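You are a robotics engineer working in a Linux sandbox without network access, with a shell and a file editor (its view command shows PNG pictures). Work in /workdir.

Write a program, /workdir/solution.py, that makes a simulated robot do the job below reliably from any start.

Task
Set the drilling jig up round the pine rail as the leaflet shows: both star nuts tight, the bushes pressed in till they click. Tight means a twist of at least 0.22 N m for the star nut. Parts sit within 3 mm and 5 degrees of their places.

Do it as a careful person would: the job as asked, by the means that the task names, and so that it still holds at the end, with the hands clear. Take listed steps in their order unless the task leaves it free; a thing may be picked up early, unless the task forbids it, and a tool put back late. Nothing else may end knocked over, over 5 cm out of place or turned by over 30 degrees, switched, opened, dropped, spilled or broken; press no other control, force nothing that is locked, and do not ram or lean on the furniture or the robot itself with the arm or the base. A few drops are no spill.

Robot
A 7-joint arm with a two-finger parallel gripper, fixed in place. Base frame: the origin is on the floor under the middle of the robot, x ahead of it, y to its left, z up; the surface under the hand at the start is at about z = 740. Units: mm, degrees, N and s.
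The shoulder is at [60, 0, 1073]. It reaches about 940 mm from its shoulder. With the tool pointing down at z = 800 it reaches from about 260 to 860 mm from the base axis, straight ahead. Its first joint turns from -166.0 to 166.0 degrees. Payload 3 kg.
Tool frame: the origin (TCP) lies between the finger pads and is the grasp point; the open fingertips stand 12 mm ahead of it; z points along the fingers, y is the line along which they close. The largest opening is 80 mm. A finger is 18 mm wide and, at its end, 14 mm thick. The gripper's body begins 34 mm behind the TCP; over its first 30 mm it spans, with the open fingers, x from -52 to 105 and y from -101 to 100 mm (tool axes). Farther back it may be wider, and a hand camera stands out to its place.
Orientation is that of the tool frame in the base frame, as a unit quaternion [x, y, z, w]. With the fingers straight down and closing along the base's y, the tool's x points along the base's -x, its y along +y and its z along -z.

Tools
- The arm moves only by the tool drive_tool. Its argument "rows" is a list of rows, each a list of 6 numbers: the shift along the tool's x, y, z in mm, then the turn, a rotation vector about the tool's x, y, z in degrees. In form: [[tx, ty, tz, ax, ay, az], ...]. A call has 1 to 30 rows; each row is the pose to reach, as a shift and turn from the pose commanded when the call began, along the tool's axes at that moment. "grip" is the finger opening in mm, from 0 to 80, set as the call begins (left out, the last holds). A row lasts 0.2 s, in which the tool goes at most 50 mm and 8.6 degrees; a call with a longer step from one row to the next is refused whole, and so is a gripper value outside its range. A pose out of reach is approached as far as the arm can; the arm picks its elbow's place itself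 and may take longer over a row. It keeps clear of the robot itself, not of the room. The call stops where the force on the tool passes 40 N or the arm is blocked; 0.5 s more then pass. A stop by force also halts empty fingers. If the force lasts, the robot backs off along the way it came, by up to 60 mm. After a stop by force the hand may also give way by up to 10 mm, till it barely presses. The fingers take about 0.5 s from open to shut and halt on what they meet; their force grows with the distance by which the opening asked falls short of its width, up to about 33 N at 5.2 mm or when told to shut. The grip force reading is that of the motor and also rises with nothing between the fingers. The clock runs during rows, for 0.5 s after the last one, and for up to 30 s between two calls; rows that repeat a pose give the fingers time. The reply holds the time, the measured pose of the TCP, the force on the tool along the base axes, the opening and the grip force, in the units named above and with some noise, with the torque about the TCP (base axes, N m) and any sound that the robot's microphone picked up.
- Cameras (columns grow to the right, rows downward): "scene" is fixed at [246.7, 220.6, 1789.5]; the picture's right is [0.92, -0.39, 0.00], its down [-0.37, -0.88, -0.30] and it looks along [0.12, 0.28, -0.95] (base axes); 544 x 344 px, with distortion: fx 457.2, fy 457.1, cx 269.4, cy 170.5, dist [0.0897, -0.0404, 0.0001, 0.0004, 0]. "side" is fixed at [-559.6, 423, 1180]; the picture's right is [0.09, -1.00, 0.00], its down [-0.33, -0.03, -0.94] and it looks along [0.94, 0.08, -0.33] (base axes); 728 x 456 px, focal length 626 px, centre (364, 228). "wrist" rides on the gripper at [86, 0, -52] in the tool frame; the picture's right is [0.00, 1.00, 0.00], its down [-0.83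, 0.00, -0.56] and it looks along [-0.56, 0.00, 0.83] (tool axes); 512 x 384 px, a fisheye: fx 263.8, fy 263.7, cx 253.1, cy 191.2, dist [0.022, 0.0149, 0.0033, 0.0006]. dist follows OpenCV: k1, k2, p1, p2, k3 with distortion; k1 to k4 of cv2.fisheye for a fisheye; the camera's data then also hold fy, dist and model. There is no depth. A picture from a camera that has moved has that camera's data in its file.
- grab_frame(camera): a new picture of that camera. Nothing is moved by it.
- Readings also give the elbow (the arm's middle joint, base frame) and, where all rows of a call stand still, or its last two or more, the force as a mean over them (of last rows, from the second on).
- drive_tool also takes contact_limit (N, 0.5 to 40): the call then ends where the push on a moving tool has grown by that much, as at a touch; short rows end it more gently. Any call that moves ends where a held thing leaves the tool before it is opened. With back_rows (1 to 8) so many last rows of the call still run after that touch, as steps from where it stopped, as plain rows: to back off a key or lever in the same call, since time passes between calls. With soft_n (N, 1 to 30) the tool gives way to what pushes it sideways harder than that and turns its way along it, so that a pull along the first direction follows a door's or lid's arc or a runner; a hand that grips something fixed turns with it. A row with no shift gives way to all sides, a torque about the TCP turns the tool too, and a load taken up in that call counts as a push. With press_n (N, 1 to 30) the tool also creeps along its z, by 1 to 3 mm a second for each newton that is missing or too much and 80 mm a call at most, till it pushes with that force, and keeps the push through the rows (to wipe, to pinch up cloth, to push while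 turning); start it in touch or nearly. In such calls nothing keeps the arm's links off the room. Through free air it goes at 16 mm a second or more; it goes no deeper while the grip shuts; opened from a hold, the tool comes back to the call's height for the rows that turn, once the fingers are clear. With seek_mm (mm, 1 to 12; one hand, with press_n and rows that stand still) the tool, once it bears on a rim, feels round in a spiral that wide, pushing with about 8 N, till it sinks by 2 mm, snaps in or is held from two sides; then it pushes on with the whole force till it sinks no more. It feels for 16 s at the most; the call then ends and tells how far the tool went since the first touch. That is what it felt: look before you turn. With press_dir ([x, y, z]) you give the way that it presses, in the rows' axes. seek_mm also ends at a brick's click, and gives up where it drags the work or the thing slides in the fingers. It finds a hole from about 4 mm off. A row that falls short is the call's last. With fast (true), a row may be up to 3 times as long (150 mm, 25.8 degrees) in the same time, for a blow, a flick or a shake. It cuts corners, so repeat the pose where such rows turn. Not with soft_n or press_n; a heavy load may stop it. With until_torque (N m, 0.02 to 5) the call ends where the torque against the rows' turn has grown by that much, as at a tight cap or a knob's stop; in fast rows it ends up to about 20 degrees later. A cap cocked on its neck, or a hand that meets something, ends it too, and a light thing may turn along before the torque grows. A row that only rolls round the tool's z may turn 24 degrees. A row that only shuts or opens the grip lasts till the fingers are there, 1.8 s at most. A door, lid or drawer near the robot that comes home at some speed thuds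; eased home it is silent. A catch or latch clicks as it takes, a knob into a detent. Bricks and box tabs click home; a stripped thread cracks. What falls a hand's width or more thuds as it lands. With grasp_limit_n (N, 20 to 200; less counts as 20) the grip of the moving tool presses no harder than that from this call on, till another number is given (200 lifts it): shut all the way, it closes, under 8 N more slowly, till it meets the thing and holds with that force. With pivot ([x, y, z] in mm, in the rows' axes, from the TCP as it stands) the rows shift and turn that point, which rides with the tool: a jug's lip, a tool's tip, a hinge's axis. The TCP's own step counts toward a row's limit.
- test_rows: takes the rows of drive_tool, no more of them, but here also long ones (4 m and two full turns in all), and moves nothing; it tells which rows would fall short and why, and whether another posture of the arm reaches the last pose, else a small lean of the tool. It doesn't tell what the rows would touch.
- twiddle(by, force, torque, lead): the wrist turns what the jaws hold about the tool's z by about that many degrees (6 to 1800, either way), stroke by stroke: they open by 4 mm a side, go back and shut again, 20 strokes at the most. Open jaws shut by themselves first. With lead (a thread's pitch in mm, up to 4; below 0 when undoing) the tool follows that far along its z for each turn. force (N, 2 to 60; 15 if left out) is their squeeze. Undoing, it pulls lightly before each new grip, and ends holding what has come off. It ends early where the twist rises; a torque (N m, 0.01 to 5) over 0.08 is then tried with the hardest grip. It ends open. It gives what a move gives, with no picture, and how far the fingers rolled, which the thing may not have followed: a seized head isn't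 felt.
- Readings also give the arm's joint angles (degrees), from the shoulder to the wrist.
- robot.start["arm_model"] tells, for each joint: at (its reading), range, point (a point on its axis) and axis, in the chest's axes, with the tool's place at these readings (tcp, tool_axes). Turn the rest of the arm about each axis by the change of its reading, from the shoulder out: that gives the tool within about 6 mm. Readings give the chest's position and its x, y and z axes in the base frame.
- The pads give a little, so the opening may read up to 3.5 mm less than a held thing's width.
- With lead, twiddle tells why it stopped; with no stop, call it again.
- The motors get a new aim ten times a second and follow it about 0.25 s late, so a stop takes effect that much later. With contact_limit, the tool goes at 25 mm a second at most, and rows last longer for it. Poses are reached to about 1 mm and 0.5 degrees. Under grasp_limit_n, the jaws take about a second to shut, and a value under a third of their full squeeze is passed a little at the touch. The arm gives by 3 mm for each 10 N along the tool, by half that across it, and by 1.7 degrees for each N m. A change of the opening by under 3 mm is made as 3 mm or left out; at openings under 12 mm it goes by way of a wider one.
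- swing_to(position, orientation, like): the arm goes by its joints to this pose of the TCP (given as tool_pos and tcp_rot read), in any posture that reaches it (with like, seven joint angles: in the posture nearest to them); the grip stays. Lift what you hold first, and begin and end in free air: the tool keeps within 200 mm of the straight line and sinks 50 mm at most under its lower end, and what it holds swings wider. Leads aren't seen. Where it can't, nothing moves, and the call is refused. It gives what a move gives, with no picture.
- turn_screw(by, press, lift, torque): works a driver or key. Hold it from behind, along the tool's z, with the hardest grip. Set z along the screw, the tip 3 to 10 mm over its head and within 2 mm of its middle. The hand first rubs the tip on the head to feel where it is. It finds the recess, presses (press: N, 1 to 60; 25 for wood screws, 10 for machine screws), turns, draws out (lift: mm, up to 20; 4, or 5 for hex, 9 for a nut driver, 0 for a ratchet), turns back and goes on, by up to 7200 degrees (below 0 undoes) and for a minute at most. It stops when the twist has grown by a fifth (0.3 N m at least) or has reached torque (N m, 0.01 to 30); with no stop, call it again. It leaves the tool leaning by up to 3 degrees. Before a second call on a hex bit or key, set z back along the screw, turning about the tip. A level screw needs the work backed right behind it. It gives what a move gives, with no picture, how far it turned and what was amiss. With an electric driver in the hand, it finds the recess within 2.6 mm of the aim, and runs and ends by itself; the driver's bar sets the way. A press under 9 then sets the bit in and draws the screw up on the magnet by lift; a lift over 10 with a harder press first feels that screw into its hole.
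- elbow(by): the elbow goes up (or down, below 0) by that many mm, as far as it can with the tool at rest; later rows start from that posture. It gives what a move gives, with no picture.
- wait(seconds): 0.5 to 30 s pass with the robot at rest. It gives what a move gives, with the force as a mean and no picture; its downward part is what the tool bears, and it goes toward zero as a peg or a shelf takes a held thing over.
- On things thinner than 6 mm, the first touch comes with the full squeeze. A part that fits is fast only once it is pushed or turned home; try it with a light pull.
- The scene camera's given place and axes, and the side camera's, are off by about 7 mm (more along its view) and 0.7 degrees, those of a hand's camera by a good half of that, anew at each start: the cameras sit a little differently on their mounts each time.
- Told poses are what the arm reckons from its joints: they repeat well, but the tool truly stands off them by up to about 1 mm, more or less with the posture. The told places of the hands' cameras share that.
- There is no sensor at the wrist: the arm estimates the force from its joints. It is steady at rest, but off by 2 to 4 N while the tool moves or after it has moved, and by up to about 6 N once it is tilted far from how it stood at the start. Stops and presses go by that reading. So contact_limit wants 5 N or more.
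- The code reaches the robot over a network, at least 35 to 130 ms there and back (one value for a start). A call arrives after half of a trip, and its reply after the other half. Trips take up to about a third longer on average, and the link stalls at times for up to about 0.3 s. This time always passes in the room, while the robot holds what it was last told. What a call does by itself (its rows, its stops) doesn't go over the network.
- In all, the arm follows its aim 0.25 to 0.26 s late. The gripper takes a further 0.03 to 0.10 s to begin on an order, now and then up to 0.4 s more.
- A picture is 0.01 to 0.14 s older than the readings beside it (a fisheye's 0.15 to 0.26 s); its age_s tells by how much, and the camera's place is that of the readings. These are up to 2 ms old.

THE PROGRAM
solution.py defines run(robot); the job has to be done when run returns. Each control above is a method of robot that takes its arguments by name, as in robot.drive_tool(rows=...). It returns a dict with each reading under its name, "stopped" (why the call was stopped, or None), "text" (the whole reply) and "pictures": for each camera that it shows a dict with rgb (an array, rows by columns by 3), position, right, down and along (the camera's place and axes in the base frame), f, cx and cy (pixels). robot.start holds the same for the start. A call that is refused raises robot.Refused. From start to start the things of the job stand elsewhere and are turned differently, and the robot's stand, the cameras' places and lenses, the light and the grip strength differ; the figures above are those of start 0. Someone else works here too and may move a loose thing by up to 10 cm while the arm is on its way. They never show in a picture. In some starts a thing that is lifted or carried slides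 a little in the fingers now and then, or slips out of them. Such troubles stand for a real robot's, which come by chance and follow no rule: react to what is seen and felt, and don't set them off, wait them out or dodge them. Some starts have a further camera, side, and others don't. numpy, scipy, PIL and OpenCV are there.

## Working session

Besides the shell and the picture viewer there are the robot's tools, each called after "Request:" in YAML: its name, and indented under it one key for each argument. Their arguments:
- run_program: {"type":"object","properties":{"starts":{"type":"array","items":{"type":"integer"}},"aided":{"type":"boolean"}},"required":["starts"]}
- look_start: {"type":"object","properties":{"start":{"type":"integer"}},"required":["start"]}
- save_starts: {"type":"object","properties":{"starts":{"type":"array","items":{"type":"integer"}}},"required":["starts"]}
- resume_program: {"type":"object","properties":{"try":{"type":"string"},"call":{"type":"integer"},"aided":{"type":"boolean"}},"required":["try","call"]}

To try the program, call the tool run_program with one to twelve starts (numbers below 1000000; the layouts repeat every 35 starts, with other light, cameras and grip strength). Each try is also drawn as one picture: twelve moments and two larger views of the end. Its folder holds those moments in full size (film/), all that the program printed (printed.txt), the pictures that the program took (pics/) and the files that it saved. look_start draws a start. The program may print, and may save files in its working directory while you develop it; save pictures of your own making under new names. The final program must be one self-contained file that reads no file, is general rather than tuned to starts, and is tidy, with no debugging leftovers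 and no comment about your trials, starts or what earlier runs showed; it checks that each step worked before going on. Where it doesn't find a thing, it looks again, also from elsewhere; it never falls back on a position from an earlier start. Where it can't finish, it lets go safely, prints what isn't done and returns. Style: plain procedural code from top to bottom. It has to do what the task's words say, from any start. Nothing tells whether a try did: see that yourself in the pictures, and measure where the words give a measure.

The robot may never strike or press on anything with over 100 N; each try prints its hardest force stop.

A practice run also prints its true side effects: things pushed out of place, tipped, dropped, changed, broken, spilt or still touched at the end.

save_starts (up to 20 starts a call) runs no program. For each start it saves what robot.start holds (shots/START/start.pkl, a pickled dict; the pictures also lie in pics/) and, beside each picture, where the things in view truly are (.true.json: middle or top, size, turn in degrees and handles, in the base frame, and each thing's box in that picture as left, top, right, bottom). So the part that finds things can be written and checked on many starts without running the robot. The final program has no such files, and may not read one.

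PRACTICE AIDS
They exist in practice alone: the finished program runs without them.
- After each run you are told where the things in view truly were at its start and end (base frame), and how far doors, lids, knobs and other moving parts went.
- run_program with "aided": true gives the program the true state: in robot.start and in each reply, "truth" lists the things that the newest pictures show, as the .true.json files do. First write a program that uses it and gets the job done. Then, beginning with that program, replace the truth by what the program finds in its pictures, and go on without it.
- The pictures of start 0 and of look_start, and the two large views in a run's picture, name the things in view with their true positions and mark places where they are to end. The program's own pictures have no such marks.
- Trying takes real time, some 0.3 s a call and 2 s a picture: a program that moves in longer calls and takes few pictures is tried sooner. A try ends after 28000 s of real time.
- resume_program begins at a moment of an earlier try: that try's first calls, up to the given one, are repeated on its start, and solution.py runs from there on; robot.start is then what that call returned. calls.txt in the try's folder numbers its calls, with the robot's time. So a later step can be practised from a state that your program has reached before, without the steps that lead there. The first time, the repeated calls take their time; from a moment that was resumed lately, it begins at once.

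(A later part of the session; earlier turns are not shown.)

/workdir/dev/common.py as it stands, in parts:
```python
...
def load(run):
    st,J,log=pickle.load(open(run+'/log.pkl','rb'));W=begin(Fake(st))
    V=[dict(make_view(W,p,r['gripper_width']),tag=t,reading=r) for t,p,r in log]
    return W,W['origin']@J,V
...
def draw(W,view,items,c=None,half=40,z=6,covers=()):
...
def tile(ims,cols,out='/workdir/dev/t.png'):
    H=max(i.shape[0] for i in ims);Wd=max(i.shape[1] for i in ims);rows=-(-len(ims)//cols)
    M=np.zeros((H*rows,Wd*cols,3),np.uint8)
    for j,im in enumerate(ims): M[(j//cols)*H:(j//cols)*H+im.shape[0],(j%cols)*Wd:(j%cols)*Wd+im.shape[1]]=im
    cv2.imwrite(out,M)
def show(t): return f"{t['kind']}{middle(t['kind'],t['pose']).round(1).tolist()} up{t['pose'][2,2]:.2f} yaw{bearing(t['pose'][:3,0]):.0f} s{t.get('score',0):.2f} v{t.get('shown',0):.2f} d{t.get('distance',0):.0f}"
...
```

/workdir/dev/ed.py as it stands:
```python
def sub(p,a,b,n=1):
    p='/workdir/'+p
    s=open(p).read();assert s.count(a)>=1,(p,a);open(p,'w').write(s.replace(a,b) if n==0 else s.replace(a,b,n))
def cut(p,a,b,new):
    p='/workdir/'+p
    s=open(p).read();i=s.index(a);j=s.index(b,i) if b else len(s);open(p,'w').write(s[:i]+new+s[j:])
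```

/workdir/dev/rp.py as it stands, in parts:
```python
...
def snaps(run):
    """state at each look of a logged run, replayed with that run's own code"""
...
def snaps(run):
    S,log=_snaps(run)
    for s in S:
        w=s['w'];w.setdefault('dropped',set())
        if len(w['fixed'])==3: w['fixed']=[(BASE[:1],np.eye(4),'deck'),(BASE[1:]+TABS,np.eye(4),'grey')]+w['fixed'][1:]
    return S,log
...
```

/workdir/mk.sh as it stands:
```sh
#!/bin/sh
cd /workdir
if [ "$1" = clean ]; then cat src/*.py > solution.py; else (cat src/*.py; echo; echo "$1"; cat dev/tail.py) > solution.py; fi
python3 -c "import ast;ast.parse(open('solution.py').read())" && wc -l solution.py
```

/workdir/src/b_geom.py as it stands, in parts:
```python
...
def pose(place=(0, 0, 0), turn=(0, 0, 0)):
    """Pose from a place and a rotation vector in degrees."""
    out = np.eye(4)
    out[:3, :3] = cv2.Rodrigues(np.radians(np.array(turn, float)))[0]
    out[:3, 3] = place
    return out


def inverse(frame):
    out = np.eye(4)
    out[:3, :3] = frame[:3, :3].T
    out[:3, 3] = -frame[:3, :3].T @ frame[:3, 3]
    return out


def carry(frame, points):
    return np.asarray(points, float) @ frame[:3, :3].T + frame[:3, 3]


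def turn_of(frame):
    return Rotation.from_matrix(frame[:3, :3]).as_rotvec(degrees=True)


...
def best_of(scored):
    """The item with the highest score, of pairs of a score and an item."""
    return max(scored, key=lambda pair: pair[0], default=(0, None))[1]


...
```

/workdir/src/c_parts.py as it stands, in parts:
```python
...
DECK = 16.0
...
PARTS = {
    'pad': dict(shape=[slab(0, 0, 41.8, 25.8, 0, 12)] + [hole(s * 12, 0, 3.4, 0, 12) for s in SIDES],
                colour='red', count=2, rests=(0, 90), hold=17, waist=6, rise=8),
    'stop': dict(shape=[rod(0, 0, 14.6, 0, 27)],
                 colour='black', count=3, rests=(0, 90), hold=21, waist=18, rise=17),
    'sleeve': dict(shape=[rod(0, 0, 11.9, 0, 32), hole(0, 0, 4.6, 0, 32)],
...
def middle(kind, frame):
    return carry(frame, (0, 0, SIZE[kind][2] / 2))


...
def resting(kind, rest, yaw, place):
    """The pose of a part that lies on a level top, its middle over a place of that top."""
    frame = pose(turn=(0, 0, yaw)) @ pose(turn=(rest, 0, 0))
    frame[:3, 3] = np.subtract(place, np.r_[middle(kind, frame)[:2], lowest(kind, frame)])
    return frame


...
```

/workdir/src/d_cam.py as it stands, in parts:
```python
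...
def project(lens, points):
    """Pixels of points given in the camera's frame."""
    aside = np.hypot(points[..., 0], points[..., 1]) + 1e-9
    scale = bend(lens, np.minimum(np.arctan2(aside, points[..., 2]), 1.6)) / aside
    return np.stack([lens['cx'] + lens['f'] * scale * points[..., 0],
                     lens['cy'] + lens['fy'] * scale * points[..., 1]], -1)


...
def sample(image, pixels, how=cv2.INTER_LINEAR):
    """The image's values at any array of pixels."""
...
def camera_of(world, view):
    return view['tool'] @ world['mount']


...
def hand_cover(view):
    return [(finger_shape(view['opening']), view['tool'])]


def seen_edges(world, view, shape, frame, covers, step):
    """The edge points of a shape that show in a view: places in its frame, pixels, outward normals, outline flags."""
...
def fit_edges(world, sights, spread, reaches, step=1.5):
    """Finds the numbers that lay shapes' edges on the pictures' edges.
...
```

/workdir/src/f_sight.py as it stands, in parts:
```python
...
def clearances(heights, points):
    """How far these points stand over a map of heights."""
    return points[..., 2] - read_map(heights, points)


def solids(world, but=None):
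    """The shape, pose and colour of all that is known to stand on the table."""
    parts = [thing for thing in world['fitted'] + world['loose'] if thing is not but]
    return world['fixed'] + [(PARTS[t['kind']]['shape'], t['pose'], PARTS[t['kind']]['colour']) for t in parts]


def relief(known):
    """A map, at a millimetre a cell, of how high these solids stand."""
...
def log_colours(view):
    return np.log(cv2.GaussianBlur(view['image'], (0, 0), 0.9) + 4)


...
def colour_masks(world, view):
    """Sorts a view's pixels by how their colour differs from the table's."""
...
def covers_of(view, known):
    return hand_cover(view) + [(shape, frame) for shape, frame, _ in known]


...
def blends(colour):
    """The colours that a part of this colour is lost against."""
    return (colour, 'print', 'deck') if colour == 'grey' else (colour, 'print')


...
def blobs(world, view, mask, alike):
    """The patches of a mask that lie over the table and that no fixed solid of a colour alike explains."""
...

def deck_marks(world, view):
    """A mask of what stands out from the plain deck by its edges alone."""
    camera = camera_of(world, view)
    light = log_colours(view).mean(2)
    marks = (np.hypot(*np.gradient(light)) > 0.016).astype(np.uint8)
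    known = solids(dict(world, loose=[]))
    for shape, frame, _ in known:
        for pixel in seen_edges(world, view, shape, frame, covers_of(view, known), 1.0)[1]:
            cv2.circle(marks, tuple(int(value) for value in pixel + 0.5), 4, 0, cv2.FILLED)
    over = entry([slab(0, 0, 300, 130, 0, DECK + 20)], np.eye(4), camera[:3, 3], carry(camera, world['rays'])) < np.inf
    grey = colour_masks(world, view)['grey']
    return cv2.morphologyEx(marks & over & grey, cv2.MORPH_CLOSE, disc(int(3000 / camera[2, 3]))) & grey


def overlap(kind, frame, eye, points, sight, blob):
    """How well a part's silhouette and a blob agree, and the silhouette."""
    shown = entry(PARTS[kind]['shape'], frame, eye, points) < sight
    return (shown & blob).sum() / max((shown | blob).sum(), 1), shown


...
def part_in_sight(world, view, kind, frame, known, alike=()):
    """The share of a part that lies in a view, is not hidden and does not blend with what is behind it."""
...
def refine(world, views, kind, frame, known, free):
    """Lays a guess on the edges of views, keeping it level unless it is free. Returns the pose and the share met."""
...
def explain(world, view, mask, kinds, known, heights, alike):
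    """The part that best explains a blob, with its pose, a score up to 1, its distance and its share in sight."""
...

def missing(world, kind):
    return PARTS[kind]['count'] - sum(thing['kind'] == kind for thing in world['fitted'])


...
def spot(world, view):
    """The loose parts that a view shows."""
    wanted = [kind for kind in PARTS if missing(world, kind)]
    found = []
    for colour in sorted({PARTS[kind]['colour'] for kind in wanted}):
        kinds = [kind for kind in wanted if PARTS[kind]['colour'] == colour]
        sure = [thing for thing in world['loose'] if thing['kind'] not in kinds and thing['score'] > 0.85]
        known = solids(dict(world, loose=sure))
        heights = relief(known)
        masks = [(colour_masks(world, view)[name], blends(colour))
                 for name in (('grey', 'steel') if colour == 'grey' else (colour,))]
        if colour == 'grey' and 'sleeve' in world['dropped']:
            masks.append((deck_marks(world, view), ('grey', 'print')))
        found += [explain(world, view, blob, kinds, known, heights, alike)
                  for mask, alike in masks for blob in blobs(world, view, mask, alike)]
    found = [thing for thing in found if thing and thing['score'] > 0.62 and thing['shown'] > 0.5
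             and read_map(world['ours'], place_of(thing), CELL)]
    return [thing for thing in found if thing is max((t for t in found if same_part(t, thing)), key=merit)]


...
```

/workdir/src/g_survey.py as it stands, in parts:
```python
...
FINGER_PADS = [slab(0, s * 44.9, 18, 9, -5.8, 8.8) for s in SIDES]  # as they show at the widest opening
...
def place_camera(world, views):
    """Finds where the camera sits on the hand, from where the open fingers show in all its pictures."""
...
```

```bash
cd /workdir && cat > /tmp/e.py <<'EOF'
exec(open('/workdir/dev/ed.py').read())
cut('src/f_sight.py','def deck_marks(','def overlap(','')
sub('src/f_sight.py','''        masks = [(colour_masks(world, view)[name], blends(colour))
                 for name in (('grey', 'steel') if colour == 'grey' else (colour,))]
        if colour == 'grey' and 'sleeve' in world['dropped']:
            masks.append((deck_marks(world, view), ('grey', 'print')))
        found += [explain(world, view, blob, kinds, known, heights, alike)
                  for mask, alike in masks for blob in blobs(world, view, mask, alike)]
''','''        found += [explain(world, view, blob, kinds, known, heights, blends(colour))
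                  for name in (('grey', 'steel') if colour == 'grey' else (colour,))
                  for blob in blobs(world, view, colour_masks(world, view)[name], blends(colour))]
        if colour == 'grey' and 'sleeve' in world['dropped']:
            found.append(sleeve_on_deck(world, view, known, heights))
''')
sub('src/f_sight.py','def missing(world, kind):','''def sleeve_on_deck(world, view, known, heights):
    """The likeliest sleeve on the deck, which is as grey as it is, going by the edges that nothing else explains."""
    shape, camera, covers = PARTS['sleeve']['shape'], camera_of(world, view), covers_of(view, known)
    slopes = np.dstack(np.gradient(log_colours(view).mean(2))[::-1]) * colour_masks(world, view)['grey'][..., None]
    for other, frame, _ in known:
        for pixel in seen_edges(world, view, other, frame, covers, 1.0)[1]:
            cv2.circle(slopes, tuple(int(value) for value in pixel + 0.5), 3, (0, 0), cv2.FILLED)
    shifts = np.array(list(itertools.product(np.arange(-12, 13, 1.5), np.arange(-12, 13, 1.5), [0])))
    options = []
    for x, y, turn in itertools.product(range(-138, 139, 25), range(-50, 51, 25), range(-15, 180, 15)):
        frame = resting('sleeve', 90 * (turn >= 0), max(turn, 0), (x, y, DECK))
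        points, _, normals, _ = seen_edges(world, view, shape, frame, hand_cover(view), 3)
        if len(points) > 25:
            placed = carry(frame, points) + shifts[:, None]
            across = np.sum(sample(slopes, project(world['lens'], carry(inverse(camera), placed))) * normals, 2)
            scores = np.minimum(np.abs(across) / 0.02, 1).mean(1) - np.mean(clearances(heights, placed) < -2, axis=1)
            options.append((scores.max(), pose(shifts[scores.argmax()]) @ frame))
    things = []
    for score, frame in sorted(options, key=lambda option: -option[0])[:5]:
        for free in (False, True):
            found, share = refine(world, world['recent'], 'sleeve', frame, known, free)
            things.append({'kind': 'sleeve', 'pose': found, 'score': 0.5 * min(1, 1.5 * score) + 0.5 * share - 0.04 * free,
                           'distance': np.linalg.norm(middle('sleeve', found) - camera[:3, 3]), 'raw': (score, share),
                           'shown': part_in_sight(world, view, 'sleeve', found, known)})
    return max(things, key=lambda thing: thing['score'], default=None)


def missing(world, kind):''')
EOF
python3 /tmp/e.py
cat > dev/q12.py <<'EOF'
exec(open('/workdir/dev/rp.py').read())
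np.set_printoptions(suppress=True,linewidth=200)
S,log=snaps(sys.argv[1])
ims=[]
last=None
for s in S:
    if not (int(sys.argv[2])<=s['i']<=int(sys.argv[3])) or s['fn'][0] in('measure_hold',): continue
    W=s['w'];W['recent']=([last['view']] if last and s['i']-last['i']<4 else [])+[s['view']];last=s
    known=solids(dict(W,loose=[t for t in W['loose'] if t['kind']!='sleeve']));t0=time.time()
    t=sleeve_on_deck(W,s['view'],known,relief(known))
    print(s['i'],s['fn'][0],t and (show(t),np.round(t['raw'],2)),round(time.time()-t0,1))
EOF
python3 dev/q12.py runs/025_start28 100 240
```

```text
113 seated ('sleeve[58.9, -10.4, 20.6] up0.00 yaw90 s0.91 v0.69 d134', array([0.74, 0.91])) 2.2
115 pick_up ('sleeve[-146.3, 19.8, 27.9] up0.00 yaw48 s0.90 v0.59 d438', array([0.89, 0.8 ])) 1.8
129 seated ('sleeve[125.5, 39.2, 27.9] up0.00 yaw42 s0.86 v0.00 d239', array([0.81, 0.72])) 2.3
131 pick_up ('sleeve[-68.9, 34.1, 28.1] up0.01 yaw24 s0.90 v0.61 d183', array([0.81, 0.89])) 1.2
142 search ('sleeve[130.9, -38.8, 32.0] up1.00 yaw0 s1.00 v1.00 d211', array([0.98, 1.  ])) 2.6
144 search ('sleeve[130.9, -38.9, 32.0] up1.00 yaw0 s1.00 v1.00 d216', array([0.96, 0.99])) 2.4
146 search ('sleeve[131.0, -38.9, 32.0] up1.00 yaw0 s0.99 v1.00 d211', array([0.94, 0.99])) 2.3
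148 search ('sleeve[125.0, -41.9, 27.9] up0.00 yaw11 s0.88 v0.87 d539', array([1.  , 0.76])) 2.3
150 search ('sleeve[97.7, -7.5, 24.0] up-0.03 yaw-3 s0.87 v0.48 d495', array([0.9 , 0.82])) 2.3
152 search ('sleeve[131.6, -37.6, 32.0] up1.00 yaw0 s1.02 v1.00 d334', array([0.98, 1.04])) 2.9
154 search ('sleeve[131.9, -38.0, 32.0] up1.00 yaw0 s0.99 v1.00 d341', array([0.9 , 0.98])) 2.3
156 search ('sleeve[135.1, -57.7, 27.9] up0.00 yaw90 s0.91 v0.52 d364', array([0.91, 0.81])) 2.0
158 search ('sleeve[125.1, -2.2, 27.9] up0.00 yaw63 s1.00 v0.50 d382', array([0.96, 0.99])) 2.4
160 search ('sleeve[130.9, -38.7, 32.0] up1.00 yaw0 s1.00 v1.00 d213', array([0.94, 1.  ])) 2.4
162 search ('sleeve[131.3, -38.4, 32.0] up1.00 yaw0 s1.01 v1.00 d285', array([1.  , 1.02])) 2.0
164 search ('sleeve[131.1, -37.7, 32.0] up1.00 yaw0 s1.02 v1.00 d222', array([1.  , 1.03])) 2.2
166 search ('sleeve[64.5, -12.1, 27.9] up0.00 yaw90 s0.87 v0.83 d160', array([0.76, 0.75])) 2.6
168 search ('sleeve[131.7, -38.1, 32.0] up1.00 yaw0 s1.02 v0.85 d232', array([0.94, 1.04])) 3.6
170 pick_up None 0.8
183 seated ('sleeve[-98.4, 35.2, 27.9] up0.00 yaw91 s0.92 v0.69 d176', array([0.8 , 0.83])) 2.3
185 search ('sleeve[127.8, -42.1, 27.9] up0.00 yaw24 s0.96 v0.81 d540', array([1.  , 0.92])) 1.7
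187 search ('sleeve[-114.9, 2.1, 28.6] up0.02 yaw84 s0.93 v0.65 d350', array([0.95, 0.95])) 2.0
189 search ('sleeve[131.5, -37.3, 32.0] up1.00 yaw0 s1.02 v1.00 d332', array([0.99, 1.04])) 2.2
191 search ('sleeve[-109.9, -0.7, 27.9] up0.00 yaw23 s0.92 v0.69 d495', array([0.96, 0.84])) 2.1
193 search ('sleeve[-113.2, -1.8, 32.0] up1.00 yaw0 s1.01 v0.78 d531', array([0.92, 1.02])) 1.8
195 search ('sleeve[130.5, 8.0, 27.9] up0.00 yaw61 s0.97 v0.50 d389', array([0.99, 0.93])) 2.1
197 search ('sleeve[131.3, -38.2, 32.0] up1.00 yaw0 s1.00 v1.00 d214', array([0.95, 1.  ])) 2.1
199 search ('sleeve[131.4, -38.1, 32.0] up1.00 yaw0 s1.01 v1.00 d285', array([1.  , 1.03])) 2.0
201 search ('sleeve[130.9, -37.7, 32.0] up1.00 yaw0 s1.00 v1.00 d222', array([0.99, 1.  ])) 2.1
203 search ('sleeve[-110.5, 0.0, 27.9] up0.00 yaw89 s0.85 v0.59 d268', array([0.85, 0.7 ])) 1.9
206 search ('sleeve[132.2, -38.6, 32.0] up1.00 yaw0 s1.02 v0.85 d233', array([0.93, 1.04])) 2.0
208 pick_up ('sleeve[-112.4, -6.2, 29.8] up0.06 yaw149 s0.92 v0.24 d300', array([0.87, 0.92])) 2.0
219 search ('sleeve[75.9, -58.1, 32.0] up1.00 yaw0 s1.00 v1.00 d208', array([0.97, 1.01])) 2.2
221 search ('sleeve[75.7, -58.5, 32.0] up1.00 yaw0 s1.00 v1.00 d212', array([0.92, 1.01])) 2.8
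223 search ('sleeve[75.5, -58.5, 32.0] up1.00 yaw0 s0.96 v1.00 d214', array([0.92, 0.91])) 2.2
225 search ('sleeve[70.3, -55.7, 27.9] up0.00 yaw102 s0.91 v1.00 d493', array([0.97, 0.81])) 2.4
227 search ('sleeve[74.6, -55.8, 32.0] up1.00 yaw0 s0.97 v0.69 d478', array([0.99, 0.93])) 2.5
229 search ('sleeve[76.6, -56.5, 32.0] up1.00 yaw0 s0.99 v1.00 d320', array([1.  , 0.99])) 2.8
231 search ('sleeve[-113.6, 5.3, 27.9] up0.00 yaw74 s0.88 v0.59 d496', array([0.94, 0.75])) 2.3
233 search ('sleeve[75.4, -58.9, 32.0] up1.00 yaw0 s1.00 v1.00 d388', array([0.97, 1.01])) 2.0
235 search ('sleeve[131.6, 4.0, 27.9] up0.00 yaw81 s1.01 v0.31 d388', array([0.96, 1.02])) 2.4
237 search ('sleeve[75.7, -58.1, 32.0] up1.00 yaw0 s0.97 v1.00 d177', array([0.84, 0.94])) 3.4
239 search ('sleeve[52.7, -46.3, 27.9] up0.00 yaw91 s0.85 v0.91 d228', array([0.85, 0.7 ])) 3.6
```

```bash
cd /workdir && cat > /tmp/e.py <<'EOF'
exec(open('/workdir/dev/ed.py').read())
cut('src/f_sight.py','def sleeve_on_deck(','def missing(','''def sleeve_on_deck(world, view, known, heights):
    """The likeliest sleeve on the deck, which is as grey as it is, going by the edges that nothing else explains."""
    camera, covers = camera_of(world, view), covers_of(view, known)
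    slopes = np.dstack(np.gradient(log_colours(view).mean(2))[::-1]) * colour_masks(world, view)['grey'][..., None]
    for shape, frame, _ in known:
        for pixel in seen_edges(world, view, shape, frame, covers, 1.0)[1]:
            cv2.circle(slopes, tuple(int(value) for value in pixel + 0.5), 3, (0, 0), cv2.FILLED)
    shifts = np.array(list(itertools.product(np.arange(-12, 13, 1.5), np.arange(-12, 13, 1.5), [0])))
    options = []
    for x, y, turn in itertools.product(range(-138, 139, 25), range(-50, 51, 25), range(-15, 180, 15)):
        frame = resting('sleeve', 90 * (turn >= 0), max(turn, 0), (x, y, DECK))
        points, _, normals, _ = seen_edges(world, view, PARTS['sleeve']['shape'], frame, hand_cover(view), 3)
        if len(points) > 25 and np.linalg.norm(frame[:3, 3] - camera[:3, 3]) < 300:
            placed = carry(frame, points) + shifts[:, None]
            slope = sample(slopes, project(world['lens'], carry(inverse(camera), placed)))
            across, along = (np.abs(np.sum(slope * way, 2)) for way in (normals, normals[:, ::-1] * (1, -1)))
            scores = np.clip((across - 2 * along) / 0.015, -1, 1) - (clearances(heights, placed) < -2)
            options.append((scores.mean(1).max(), pose(shifts[scores.mean(1).argmax()]) @ frame))
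    things = []
    for score, frame in sorted(options, key=lambda option: -option[0])[:3]:
        frame, share = refine(world, world['recent'], 'sleeve', frame, known, False)
        things.append({'kind': 'sleeve', 'pose': frame, 'score': min(share, 1.4 * score), 'raw': (score, share),
                       'distance': np.linalg.norm(middle('sleeve', frame) - camera[:3, 3]),
                       'shown': part_in_sight(world, view, 'sleeve', frame, known)})
    return max(things, key=lambda thing: thing['score'], default=None)


''')
EOF
python3 /tmp/e.py; python3 dev/q12.py runs/025_start28 100 300 | grep -v None
```

```text
113 seated ('sleeve[60.2, 34.4, 27.9] up0.00 yaw79 s0.62 v0.94 d146', array([0.44, 0.66])) 2.1
115 pick_up ('sleeve[133.8, -11.1, 27.9] up0.00 yaw93 s0.74 v1.00 d286', array([0.56, 0.74])) 0.7
129 seated ('sleeve[115.5, 30.2, 27.9] up0.00 yaw41 s0.60 v0.19 d228', array([0.64, 0.6 ])) 2.0
131 pick_up ('sleeve[-127.8, -19.9, 27.9] up0.00 yaw-3 s0.56 v0.50 d138', array([0.47, 0.56])) 0.9
142 search ('sleeve[130.9, -38.8, 32.0] up1.00 yaw0 s1.00 v1.00 d211', array([0.85, 1.  ])) 1.5
144 search ('sleeve[130.9, -38.9, 32.0] up1.00 yaw0 s0.99 v1.00 d216', array([0.75, 0.99])) 1.4
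146 search ('sleeve[131.0, -38.9, 32.0] up1.00 yaw0 s0.93 v1.00 d211', array([0.66, 0.98])) 1.6
160 search ('sleeve[130.9, -38.7, 32.0] up1.00 yaw0 s0.98 v1.00 d213', array([0.7, 1. ])) 2.8
162 search ('sleeve[131.3, -38.4, 32.0] up1.00 yaw0 s1.02 v1.00 d285', array([0.75, 1.02])) 1.9
164 search ('sleeve[131.1, -37.7, 32.0] up1.00 yaw0 s1.03 v1.00 d222', array([0.91, 1.03])) 2.2
166 search ('sleeve[-118.0, 20.2, 27.9] up0.00 yaw-5 s0.51 v1.00 d275', array([0.38, 0.51])) 1.9
168 search ('sleeve[131.7, -38.1, 32.0] up1.00 yaw0 s0.74 v0.85 d232', array([0.53, 1.04])) 2.1
183 seated ('sleeve[99.0, 25.4, 27.9] up0.00 yaw29 s0.62 v0.31 d273', array([0.59, 0.62])) 1.8
197 search ('sleeve[131.3, -38.2, 32.0] up1.00 yaw0 s1.00 v1.00 d214', array([0.75, 1.  ])) 2.2
199 search ('sleeve[131.4, -38.1, 32.0] up1.00 yaw0 s1.02 v1.00 d285', array([0.74, 1.02])) 2.2
201 search ('sleeve[131.0, -37.7, 32.0] up1.00 yaw0 s1.00 v1.00 d222', array([0.9, 1. ])) 2.4
203 search ('sleeve[-114.6, 0.1, 27.9] up0.00 yaw90 s0.52 v0.54 d272', array([0.37, 0.69])) 2.0
206 search ('sleeve[132.2, -38.6, 32.0] up1.00 yaw0 s0.81 v0.85 d233', array([0.58, 1.04])) 2.3
208 pick_up ('sleeve[131.0, -39.0, 32.0] up1.00 yaw-0 s0.80 v1.00 d147', array([0.77, 0.8 ])) 1.9
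219 search ('sleeve[75.9, -58.1, 32.0] up1.00 yaw0 s1.01 v1.00 d208', array([0.79, 1.01])) 2.4
221 search ('sleeve[75.7, -58.5, 32.0] up1.00 yaw0 s0.95 v1.00 d212', array([0.68, 1.01])) 1.9
223 search ('sleeve[75.5, -58.5, 32.0] up1.00 yaw0 s0.80 v1.00 d214', array([0.57, 0.91])) 2.5
237 search ('sleeve[75.7, -58.2, 32.0] up1.00 yaw0 s0.71 v1.00 d177', array([0.51, 0.93])) 2.8
239 search ('sleeve[76.1, -58.1, 32.0] up1.00 yaw0 s0.84 v0.46 d245', array([0.6 , 0.99])) 2.5
241 search ('sleeve[76.2, -57.5, 32.0] up1.00 yaw0 s0.91 v1.00 d198', array([0.65, 1.  ])) 2.4
243 search ('sleeve[76.6, -57.7, 32.0] up1.00 yaw0 s0.86 v1.00 d162', array([0.61, 0.9 ])) 2.2
245 pick_up ('sleeve[76.0, -58.2, 32.0] up1.00 yaw0 s0.80 v1.00 d149', array([0.57, 0.95])) 2.1
259 seated ('sleeve[-77.9, 47.7, 27.9] up0.00 yaw151 s0.54 v0.85 d263', array([0.39, 0.6 ])) 2.3
275 seated ('sleeve[93.5, 45.4, 27.9] up0.00 yaw89 s0.49 v0.50 d138', array([0.35, 0.71])) 2.2
277 pick_up ('sleeve[-2.1, 56.1, 27.9] up0.00 yaw90 s0.22 v1.00 d157', array([0.16, 0.46])) 1.6
290 seated ('sleeve[96.1, 46.7, 27.9] up0.00 yaw91 s0.46 v0.50 d155', array([0.33, 0.86])) 2.0
292 pick_up ('sleeve[144.3, 48.2, 27.9] up0.00 yaw-3 s0.73 v1.00 d157', array([0.54, 0.73])) 1.3
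```

```bash
cd /workdir && cat > /tmp/e.py <<'EOF'
exec(open('/workdir/dev/ed.py').read())
sub('src/f_sight.py',""" 'raw': (score, share),""","")
sub('src/f_sight.py',"""                       'shown': part_in_sight(world, view, 'sleeve', frame, known)})
    return max(things, key=lambda thing: thing['score'], default=None)""","""                       'shown': part_in_sight(world, view, 'sleeve', frame, known)})
    return best_of([(thing['score'], thing) for thing in things if thing['score'] > 0.76])""")
EOF
python3 /tmp/e.py; ./mk.sh "_INJECT=1;_GROUPS=[('pad','stop','nut'),('sleeve','bush'),('rail','bush','pad'),('plate','nut','stop')]"; cat dev/sum.py dev/tr.sh
```

```text
1746 solution.py
import sys,glob,re
for d in sorted(glob.glob(f'/workdir/runs/{sys.argv[1]}*')):
    try: L=open(d+'/trace.txt').read().split('\n')
    except FileNotFoundError: print(d,'no trace');continue
    print('==',d.split('/')[-1],L[0][:70],L[1].split(':')[-1],L[-2])
    for i,l in enumerate(L[2:],2):
        m=re.search(r'd\[(.*?)\] turn\[(.*?)\]',l)
        bad=any(w in l for w in ('FAILED','False','SHORT','search','left the','LOST','Error','line ','crack','thud','blocked','make_room','slide_free','inject','passed')) and 'direct=False' not in l
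        if m: bad=bad or max(abs(x) for x in eval(m[1]))>2.8 or max(abs(x) for x in eval(m[2]))>5
        if bad: print('  ',l[:int(sys.argv[2]) if len(sys.argv)>2 else 150])
#!/bin/sh
# usage: tr.sh RUN FROM TO [width]
awk -v a=$2 -v b=$3 '{n=$1; gsub(/[^0-9]/,"",n); if (n+0>=a && n+0<=b) print}' /workdir/runs/$1/trace.txt | grep -v "measure_hold: True" | sed -e 's/; the commanded pose.*one//' -e 's/(the readings are from.*//' -e 's/\.[0-9]\([],]\)/\1/g' -e 's/, /,/g' -e 's/ [0-9]*s\]/]/' -e 's/drive_tool stopped in//' | cut -c1-${4:-130}
```

Request:
run_program:
  starts: [22,23,25,34]

```text
start 22: the program ran to its end; ended at 1492 s after 599 calls; force stops 0; side effects: none; picture: runs/026_start22/film.png
truly, at the start (base frame, mm): rest pad middle [550.0, 182.0, 746.0], turned 4.0 degrees; rest pad middle [727.0, 189.0, 746.0], turned 11.0 degrees; round locating stop middle [670.0, -219.0, 753.0], turned 40.0 degrees; round locating stop middle [771.0, -237.0, 753.0], turned -79.0 degrees; round locating stop middle [816.0, 249.0, 753.0], turned -157.0 degrees; pine rail blank middle [384.0, 162.0, 750.0], turned -108.0 degrees; spacer sleeve middle [613.0, 297.0, 756.0], turned 80.0 degrees; spacer sleeve middle [783.0, -11.0, 756.0], turned 161.0 degrees; drill plate middle [705.0, -45.0, 759.0], turned -90.0 degrees; drill bush middle [509.0, -291.0, 751.0], turned -80.0 degrees; drill bush middle [764.0, -85.0, 751.0], turned -91.0 degrees; star nut middle [617.0, -374.0, 754.0], turned 23.0 degrees; star nut middle [403.0, -340.0, 754.0], turned 178.0 degrees
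truly, at the end (base frame, mm): rest pad middle [582.0, 17.0, 762.0], turned 90.0 degrees; rest pad middle [582.0, -107.0, 762.0], turned 90.0 degrees; round locating stop middle [621.0, 17.0, 769.0], turned -11.0 degrees; round locating stop middle [620.0, -107.0, 769.0], turned 146.0 degrees; round locating stop middle [544.0, -45.0, 769.0], turned 114.0 degrees; pine rail blank middle [583.0, -46.0, 778.0], turned -90.0 degrees; spacer sleeve middle [582.0, -158.0, 772.0], turned 78.0 degrees; spacer sleeve middle [582.0, 68.0, 772.0], turned 161.0 degrees; drill plate middle [582.0, -45.0, 793.0], turned -90.0 degrees; drill bush middle [582.0, -115.0, 801.0], turned -22.0 degrees; drill bush middle [582.0, 25.0, 801.0], turned -2.0 degrees; star nut middle [582.0, -158.0, 812.0], turned 79.0 degrees; star nut middle [582.0, 68.0, 812.0], turned 134.0 degrees; jig leaflet middle [936.0, -20.0, 873.0], turned -92.0 degrees
The pad has slipped out of the fingers.
The pad has slipped out of the fingers.
The pad has slipped out of the fingers.
The stop has slipped out of the fingers.
The stop has slipped out of the fingers.
The stop has slipped out of the fingers.
The sleeve has slipped out of the fingers.
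The nut has slipped out of the fingers.
The nut has slipped out of the fingers.
The bush has slipped out of the fingers.
The jig is set up.

start 23: the program ran to its end; ended at 1539 s after 604 calls; force stops 0; side effects: none; picture: runs/026_start23/film.png
truly, at the start (base frame, mm): rest pad middle [516.0, 180.0, 746.0], turned 145.0 degrees; rest pad middle [787.0, 236.0, 746.0], turned -38.0 degrees; round locating stop middle [449.0, -339.0, 753.0], turned -28.0 degrees; round locating stop middle [586.0, -350.0, 753.0], turned -149.0 degrees; round locating stop middle [661.0, 241.0, 753.0], turned 44.0 degrees; pine rail blank middle [438.0, 252.0, 750.0], turned 92.0 degrees; spacer sleeve middle [473.0, -62.0, 756.0], turned 110.0 degrees; spacer sleeve middle [567.0, 362.0, 756.0], turned 98.0 degrees; drill plate middle [705.0, 5.0, 759.0], turned -90.0 degrees; drill bush middle [738.0, -161.0, 751.0], turned -158.0 degrees; drill bush middle [546.0, -300.0, 751.0], turned -90.0 degrees; star nut middle [761.0, -269.0, 754.0], turned -147.0 degrees; star nut middle [677.0, -213.0, 754.0], turned 157.0 degrees
truly, at the end (base frame, mm): rest pad middle [582.0, -57.0, 762.0], turned 90.0 degrees; rest pad middle [582.0, 67.0, 762.0], turned -90.0 degrees; round locating stop middle [621.0, 67.0, 769.0], turned -11.0 degrees; round locating stop middle [621.0, -57.0, 769.0], turned 102.0 degrees; round locating stop middle [544.0, 5.0, 769.0], turned 134.0 degrees; pine rail blank middle [582.0, 6.0, 778.0], turned 89.0 degrees; spacer sleeve middle [582.0, 118.0, 772.0], turned 110.0 degrees; spacer sleeve middle [582.0, -108.0, 772.0], turned 37.0 degrees; drill plate middle [582.0, 5.0, 793.0], turned 90.0 degrees; drill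 bush middle [582.0, -65.0, 801.0], turned 35.0 degrees; drill bush middle [582.0, 75.0, 801.0], turned 0.0 degrees; star nut middle [582.0, 118.0, 812.0], turned 139.0 degrees; star nut middle [582.0, -108.0, 812.0], turned -102.0 degrees; jig leaflet middle [941.0, -92.0, 873.0], turned -92.0 degrees
The stop has slipped out of the fingers.
The stop has slipped out of the fingers.
The stop has slipped out of the fingers.
The plate has slipped out of the fingers.
The nut has slipped out of the fingers.
The nut has slipped out of the fingers.
The jig is set up.

start 25: the program ran to its end; ended at 1145 s after 451 calls; force stops 0; side effects: none; picture: runs/026_start25/film.png
truly, at the start (base frame, mm): rest pad middle [446.0, -89.0, 746.0], turned -177.0 degrees; rest pad middle [801.0, 208.0, 746.0], turned 36.0 degrees; round locating stop middle [673.0, -349.0, 753.0], turned -178.0 degrees; round locating stop middle [739.0, -430.0, 753.0], turned 174.0 degrees; round locating stop middle [538.0, 159.0, 753.0], turned 179.0 degrees; pine rail blank middle [758.0, 366.0, 750.0], turned 10.0 degrees; spacer sleeve middle [774.0, 135.0, 756.0], turned 143.0 degrees; spacer sleeve middle [443.0, 244.0, 756.0], turned -134.0 degrees; drill plate middle [705.0, -45.0, 759.0], turned -90.0 degrees; drill bush middle [452.0, -148.0, 751.0], turned -50.0 degrees; drill bush middle [657.0, -249.0, 751.0], turned -137.0 degrees; star nut middle [427.0, -418.0, 754.0], turned 37.0 degrees; star nut middle [384.0, -251.0, 754.0], turned -109.0 degrees
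truly, at the end (base frame, mm): rest pad middle [582.0, -107.0, 762.0], turned -91.0 degrees; rest pad middle [582.0, 17.0, 762.0], turned 90.0 degrees; round locating stop middle [620.0, 17.0, 769.0], turned -179.0 degrees; round locating stop middle [544.0, -45.0, 769.0], turned -180.0 degrees; round locating stop middle [620.0, -107.0, 769.0], turned 176.0 degrees; pine rail blank middle [582.0, -44.0, 778.0], turned -90.0 degrees; spacer sleeve middle [582.0, 68.0, 772.0], turned 127.0 degrees; spacer sleeve middle [582.0, -158.0, 772.0], turned 169.0 degrees; drill plate middle [582.0, -45.0, 793.0], turned -90.0 degrees; drill bush middle [582.0, 25.0, 801.0], turned 102.0 degrees; drill bush middle [582.0, -115.0, 801.0], turned 116.0 degrees; star nut middle [582.0, -158.0, 812.0], turned 82.0 degrees; star nut middle [582.0, 68.0, 812.0], turned -160.0 degrees; jig leaflet middle [917.0, -71.0, 873.0], turned -92.0 degrees
The pad has slipped out of the fingers.
The pad has slipped out of the fingers.
The rail has slipped out of the fingers.
The bush has slipped out of the fingers.
The bush has slipped out of the fingers.
The jig is set up.

start 34: the program ran to its end; ended at 122 s after 66 calls; force stops 0; side effects: none; picture: runs/026_start34/film.png
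truly, at the start (base frame, mm): rest pad middle [762.0, -97.0, 746.0], turned -27.0 degrees; rest pad middle [771.0, 50.0, 746.0], turned 53.0 degrees; round locating stop middle [461.0, -479.0, 753.0], turned 154.0 degrees; round locating stop middle [711.0, -513.0, 753.0], turned 178.0 degrees; round locating stop middle [681.0, 93.0, 753.0], turned 58.0 degrees; pine rail blank middle [471.0, 49.0, 750.0], turned -127.0 degrees; spacer sleeve middle [691.0, 257.0, 756.0], turned 95.0 degrees; spacer sleeve middle [661.0, 156.0, 756.0], turned 137.0 degrees; drill plate middle [705.0, -145.0, 759.0], turned -90.0 degrees; drill bush middle [461.0, -228.0, 751.0], turned 53.0 degrees; drill bush middle [544.0, -543.0, 751.0], turned -8.0 degrees; star nut middle [713.0, -424.0, 754.0], turned 57.0 degrees; star nut middle [337.0, -408.0, 754.0], turned -35.0 degrees
truly, at the end (base frame, mm): rest pad middle [762.0, -97.0, 746.0], turned -27.0 degrees; rest pad middle [771.0, 50.0, 746.0], turned 53.0 degrees; round locating stop middle [461.0, -479.0, 753.0], turned 154.0 degrees; round locating stop middle [711.0, -513.0, 753.0], turned 178.0 degrees; round locating stop middle [681.0, 93.0, 753.0], turned 58.0 degrees; pine rail blank middle [471.0, 49.0, 750.0], turned -127.0 degrees; spacer sleeve middle [691.0, 257.0, 756.0], turned 95.0 degrees; spacer sleeve middle [661.0, 156.0, 756.0], turned 137.0 degrees; drill plate middle [705.0, -145.0, 759.0], turned -90.0 degrees; drill bush middle [461.0, -228.0, 751.0], turned 53.0 degrees; drill bush middle [544.0, -543.0, 751.0], turned -8.0 degrees; star nut middle [713.0, -424.0, 754.0], turned 57.0 degrees; star nut middle [337.0, -408.0, 754.0], turned -35.0 degrees; jig leaflet middle [933.0, -226.0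, 873.0], turned -87.0 degrees
The jig was not found.
Not done: pad, pad, stop, stop, stop, sleeve, sleeve, rail, plate, nut, nut, bush, bush.
```

```bash
cd /workdir && cat runs/026_start34/trace.txt; cat > dev/q13.py <<'EOF'
exec(open('/workdir/dev/rp.py').read())
np.set_printoptions(suppress=True,linewidth=200)
start,log=pickle.load(open('runs/026_start34/replay.pkl','rb'))
ims=[(i,r['pictures']['wrist']['rgb']) for i,(n,k,r) in enumerate(log) if n=='grab_frame']
print([i for i,_ in ims])
tile([cv2.resize(im[:,:,::-1],None,fx=.6,fy=.6,interpolation=cv2.INTER_AREA) for _,im in ims[:12]],4)
EOF
python3 dev/q13.py
```

```text
[27 43s] calibrate: share 0.59 mount [92.6, 5.4, -53.7] z0 751.3
[27 43s] take_stock: False 
[65 117s] calibrate: share 0.55 mount [80.2, 17.6, -59.6] z0 750.7
[65 117s] take_stock: False 
cpu 12
[1, 4, 7, 9, 11, 13, 15, 17, 19, 21, 23, 26, 30, 32, 34, 36, 39, 42, 45, 48, 50, 52, 54, 56, 58, 60, 62, 64]
```

View /workdir/dev/t.png

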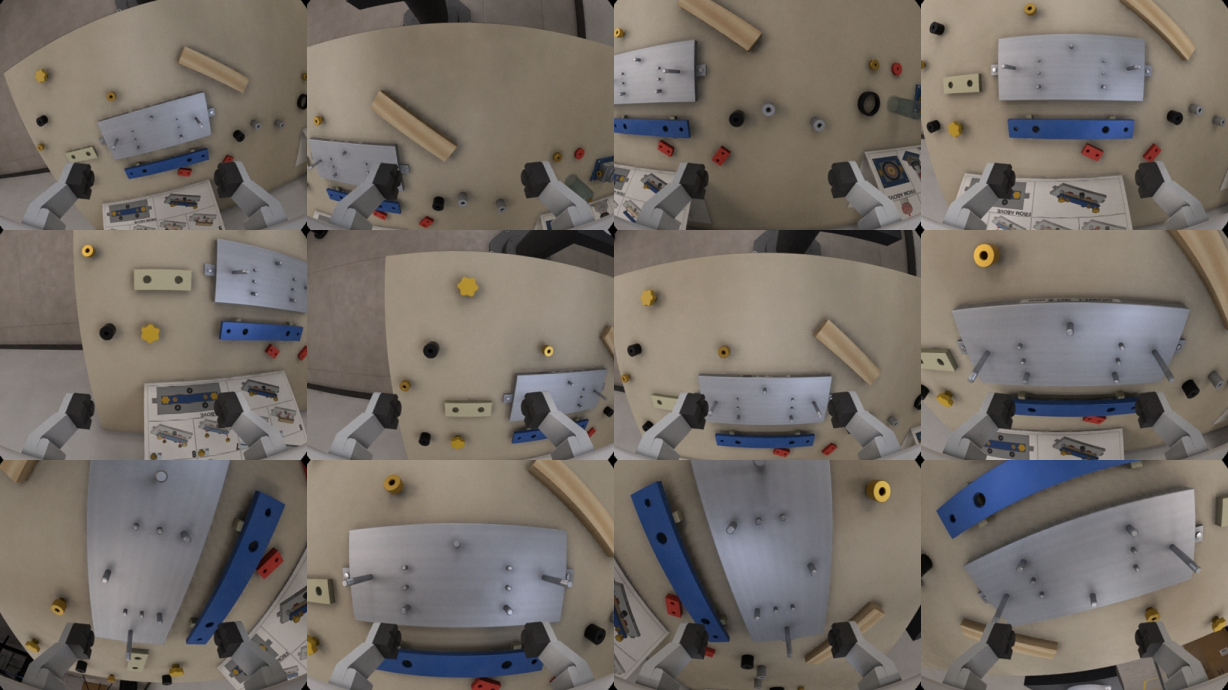

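```bash
cd /workdir && cat dev/p5.py | head -40; cat > dev/q14.py <<'EOF'
exec(open('/workdir/dev/rp.py').read())
np.set_printoptions(suppress=True,linewidth=200,precision=2)
run=sys.argv[1]
S,log=snaps(run)
L=[s for s in S if s['fn'][0]=='look_from'][:11];W=L[-1]['w'];V=[s['view'] for s in L]
print('told',W['told_mount'][:3,3],turn_of(W['told_mount']),'z0',inverse(W['origin'])[2,3],[round(v['grain'],2) for v in V])
image=np.median([v['image'] for v in V],axis=0).astype(np.float32);still=dict(V[0],image=image,tool=np.eye(4))
ims=[draw(W,still,[(FINGER_PADS,np.eye(4))],z=2,covers=[])[450:]]
fits=[]
for start in itertools.product(range(-12,13,3),repeat=3):
    sight=(still,FINGER_PADS,lambda numbers: pose(-numbers-start),[])
    n,sh=fit_edges(W,[sight],[4,4,4],[4,3,2]);fits.append((sh,n+start))
seen=[]
for sh,n in sorted(fits,key=lambda f:-f[0]):
    if all(np.linalg.norm(n-m)>1 for m in seen): seen.append(n);print(round(sh,2),n)
    if len(seen)>7: break
place_camera(W,V);print(W['mount'][:3,3])
ims.append(draw(W,still,[(FINGER_PADS,np.eye(4))],z=2,covers=[])[450:])
tile(ims,1)
EOF
python3 dev/q14.py runs/026_start34
```

```text
exec(open('dev/common.py').read())
for s in (0,4,16,24,26,32):
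    W,J,V=load(f'runs/008_start{s}');J0=inverse(W['origin'])@J
    rebase(W,J@pose((6,-8,0),(0,0,2)),V);t0=time.time()
    sh=calibrate(W,V[1:7],V[7:]);M,J1=pickle.load(open(f'runs/008_start{s}/cal.pkl','rb'))
    print(s,round(sh,2),(W['origin']@J1)[:3,3].round(1),turn_of(W['origin']@J1).round(2),(inverse(M)@W['mount'])[:3,3].round(1),turn_of(inverse(M)@W['mount']).round(2))
    chart_table(W,V[1:7]);F=find_leaflet(W,V[1:7]);print('  ',F[:2,3].round(),round(bearing(F[:3,0])),'top',GROUND[W['top']>0].min(0),GROUND[W['top']>0].max(0),round(time.time()-t0,1))
    W['fixed'] = [(BASE[:1],np.eye(4),'deck'),(BASE[1:] + TABS, np.eye(4), 'grey'), (RACKS, np.eye(4), 'table'),(LEAFLET, F, 'print')]
    for v in V[1:]: take_in(W,v)
    T=[(KN[t['name']],carry(W['origin'],t['centre']),t) for t in truth(s) if t['name'] in KN]
    out=[]
    for k,c,t in T:
        m=[x for x in W['loose'] if x['kind']==k and np.linalg.norm(middle(k,x['pose'])-c)<15]
        if not m: print('   MISSING',k,c.round())
        else:
            x=m[0];x['ok']=1;out.append(f"{k}:{np.linalg.norm(middle(k,x['pose'])-c):.1f}/{x['score']:.2f}"+('' if x['pose'][2,2]>.9 else 'LYING'))
    print('  ',*out,round(time.time()-t0,1))
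    for x in W['loose']:
        if 'ok' not in x: print('   EXTRA',show(x))
    for x in W['loose']:
        t0=time.time();g=plan_grasp(W,x)
        if not g or not g['direct'] or g['margin']<7: print('   plan',show(x),int(radius(W,place_of(x))),g and (g['stance'].round().tolist(),g['direct'],g['margin'],int(g['cost'])),round(time.time()-t0,1))
told [ 86.1  -0.2 -53. ] [-26.69 -26.66  87.12] z0 740.0 [1.05, 1.05, 1.4, 1.05, 1.05, 1.05, 1.05, 1.4, 1.05, 1.4, 1.05]
0.83 [ 7.16  6.42 -1.88]
0.82 [10.56  8.61  2.28]
0.81 [-11.71   6.04 -11.95]
0.8 [-3.19 -2.26  5.49]
0.8 [-6.94 -5.74 -6.2 ]
0.79 [ -8.82   9.17 -11.48]
0.79 [-4.61 -1.36  6.16]
0.79 [ 5.91  0.25 -9.45]
[ 93.26   6.22 -54.88]
```

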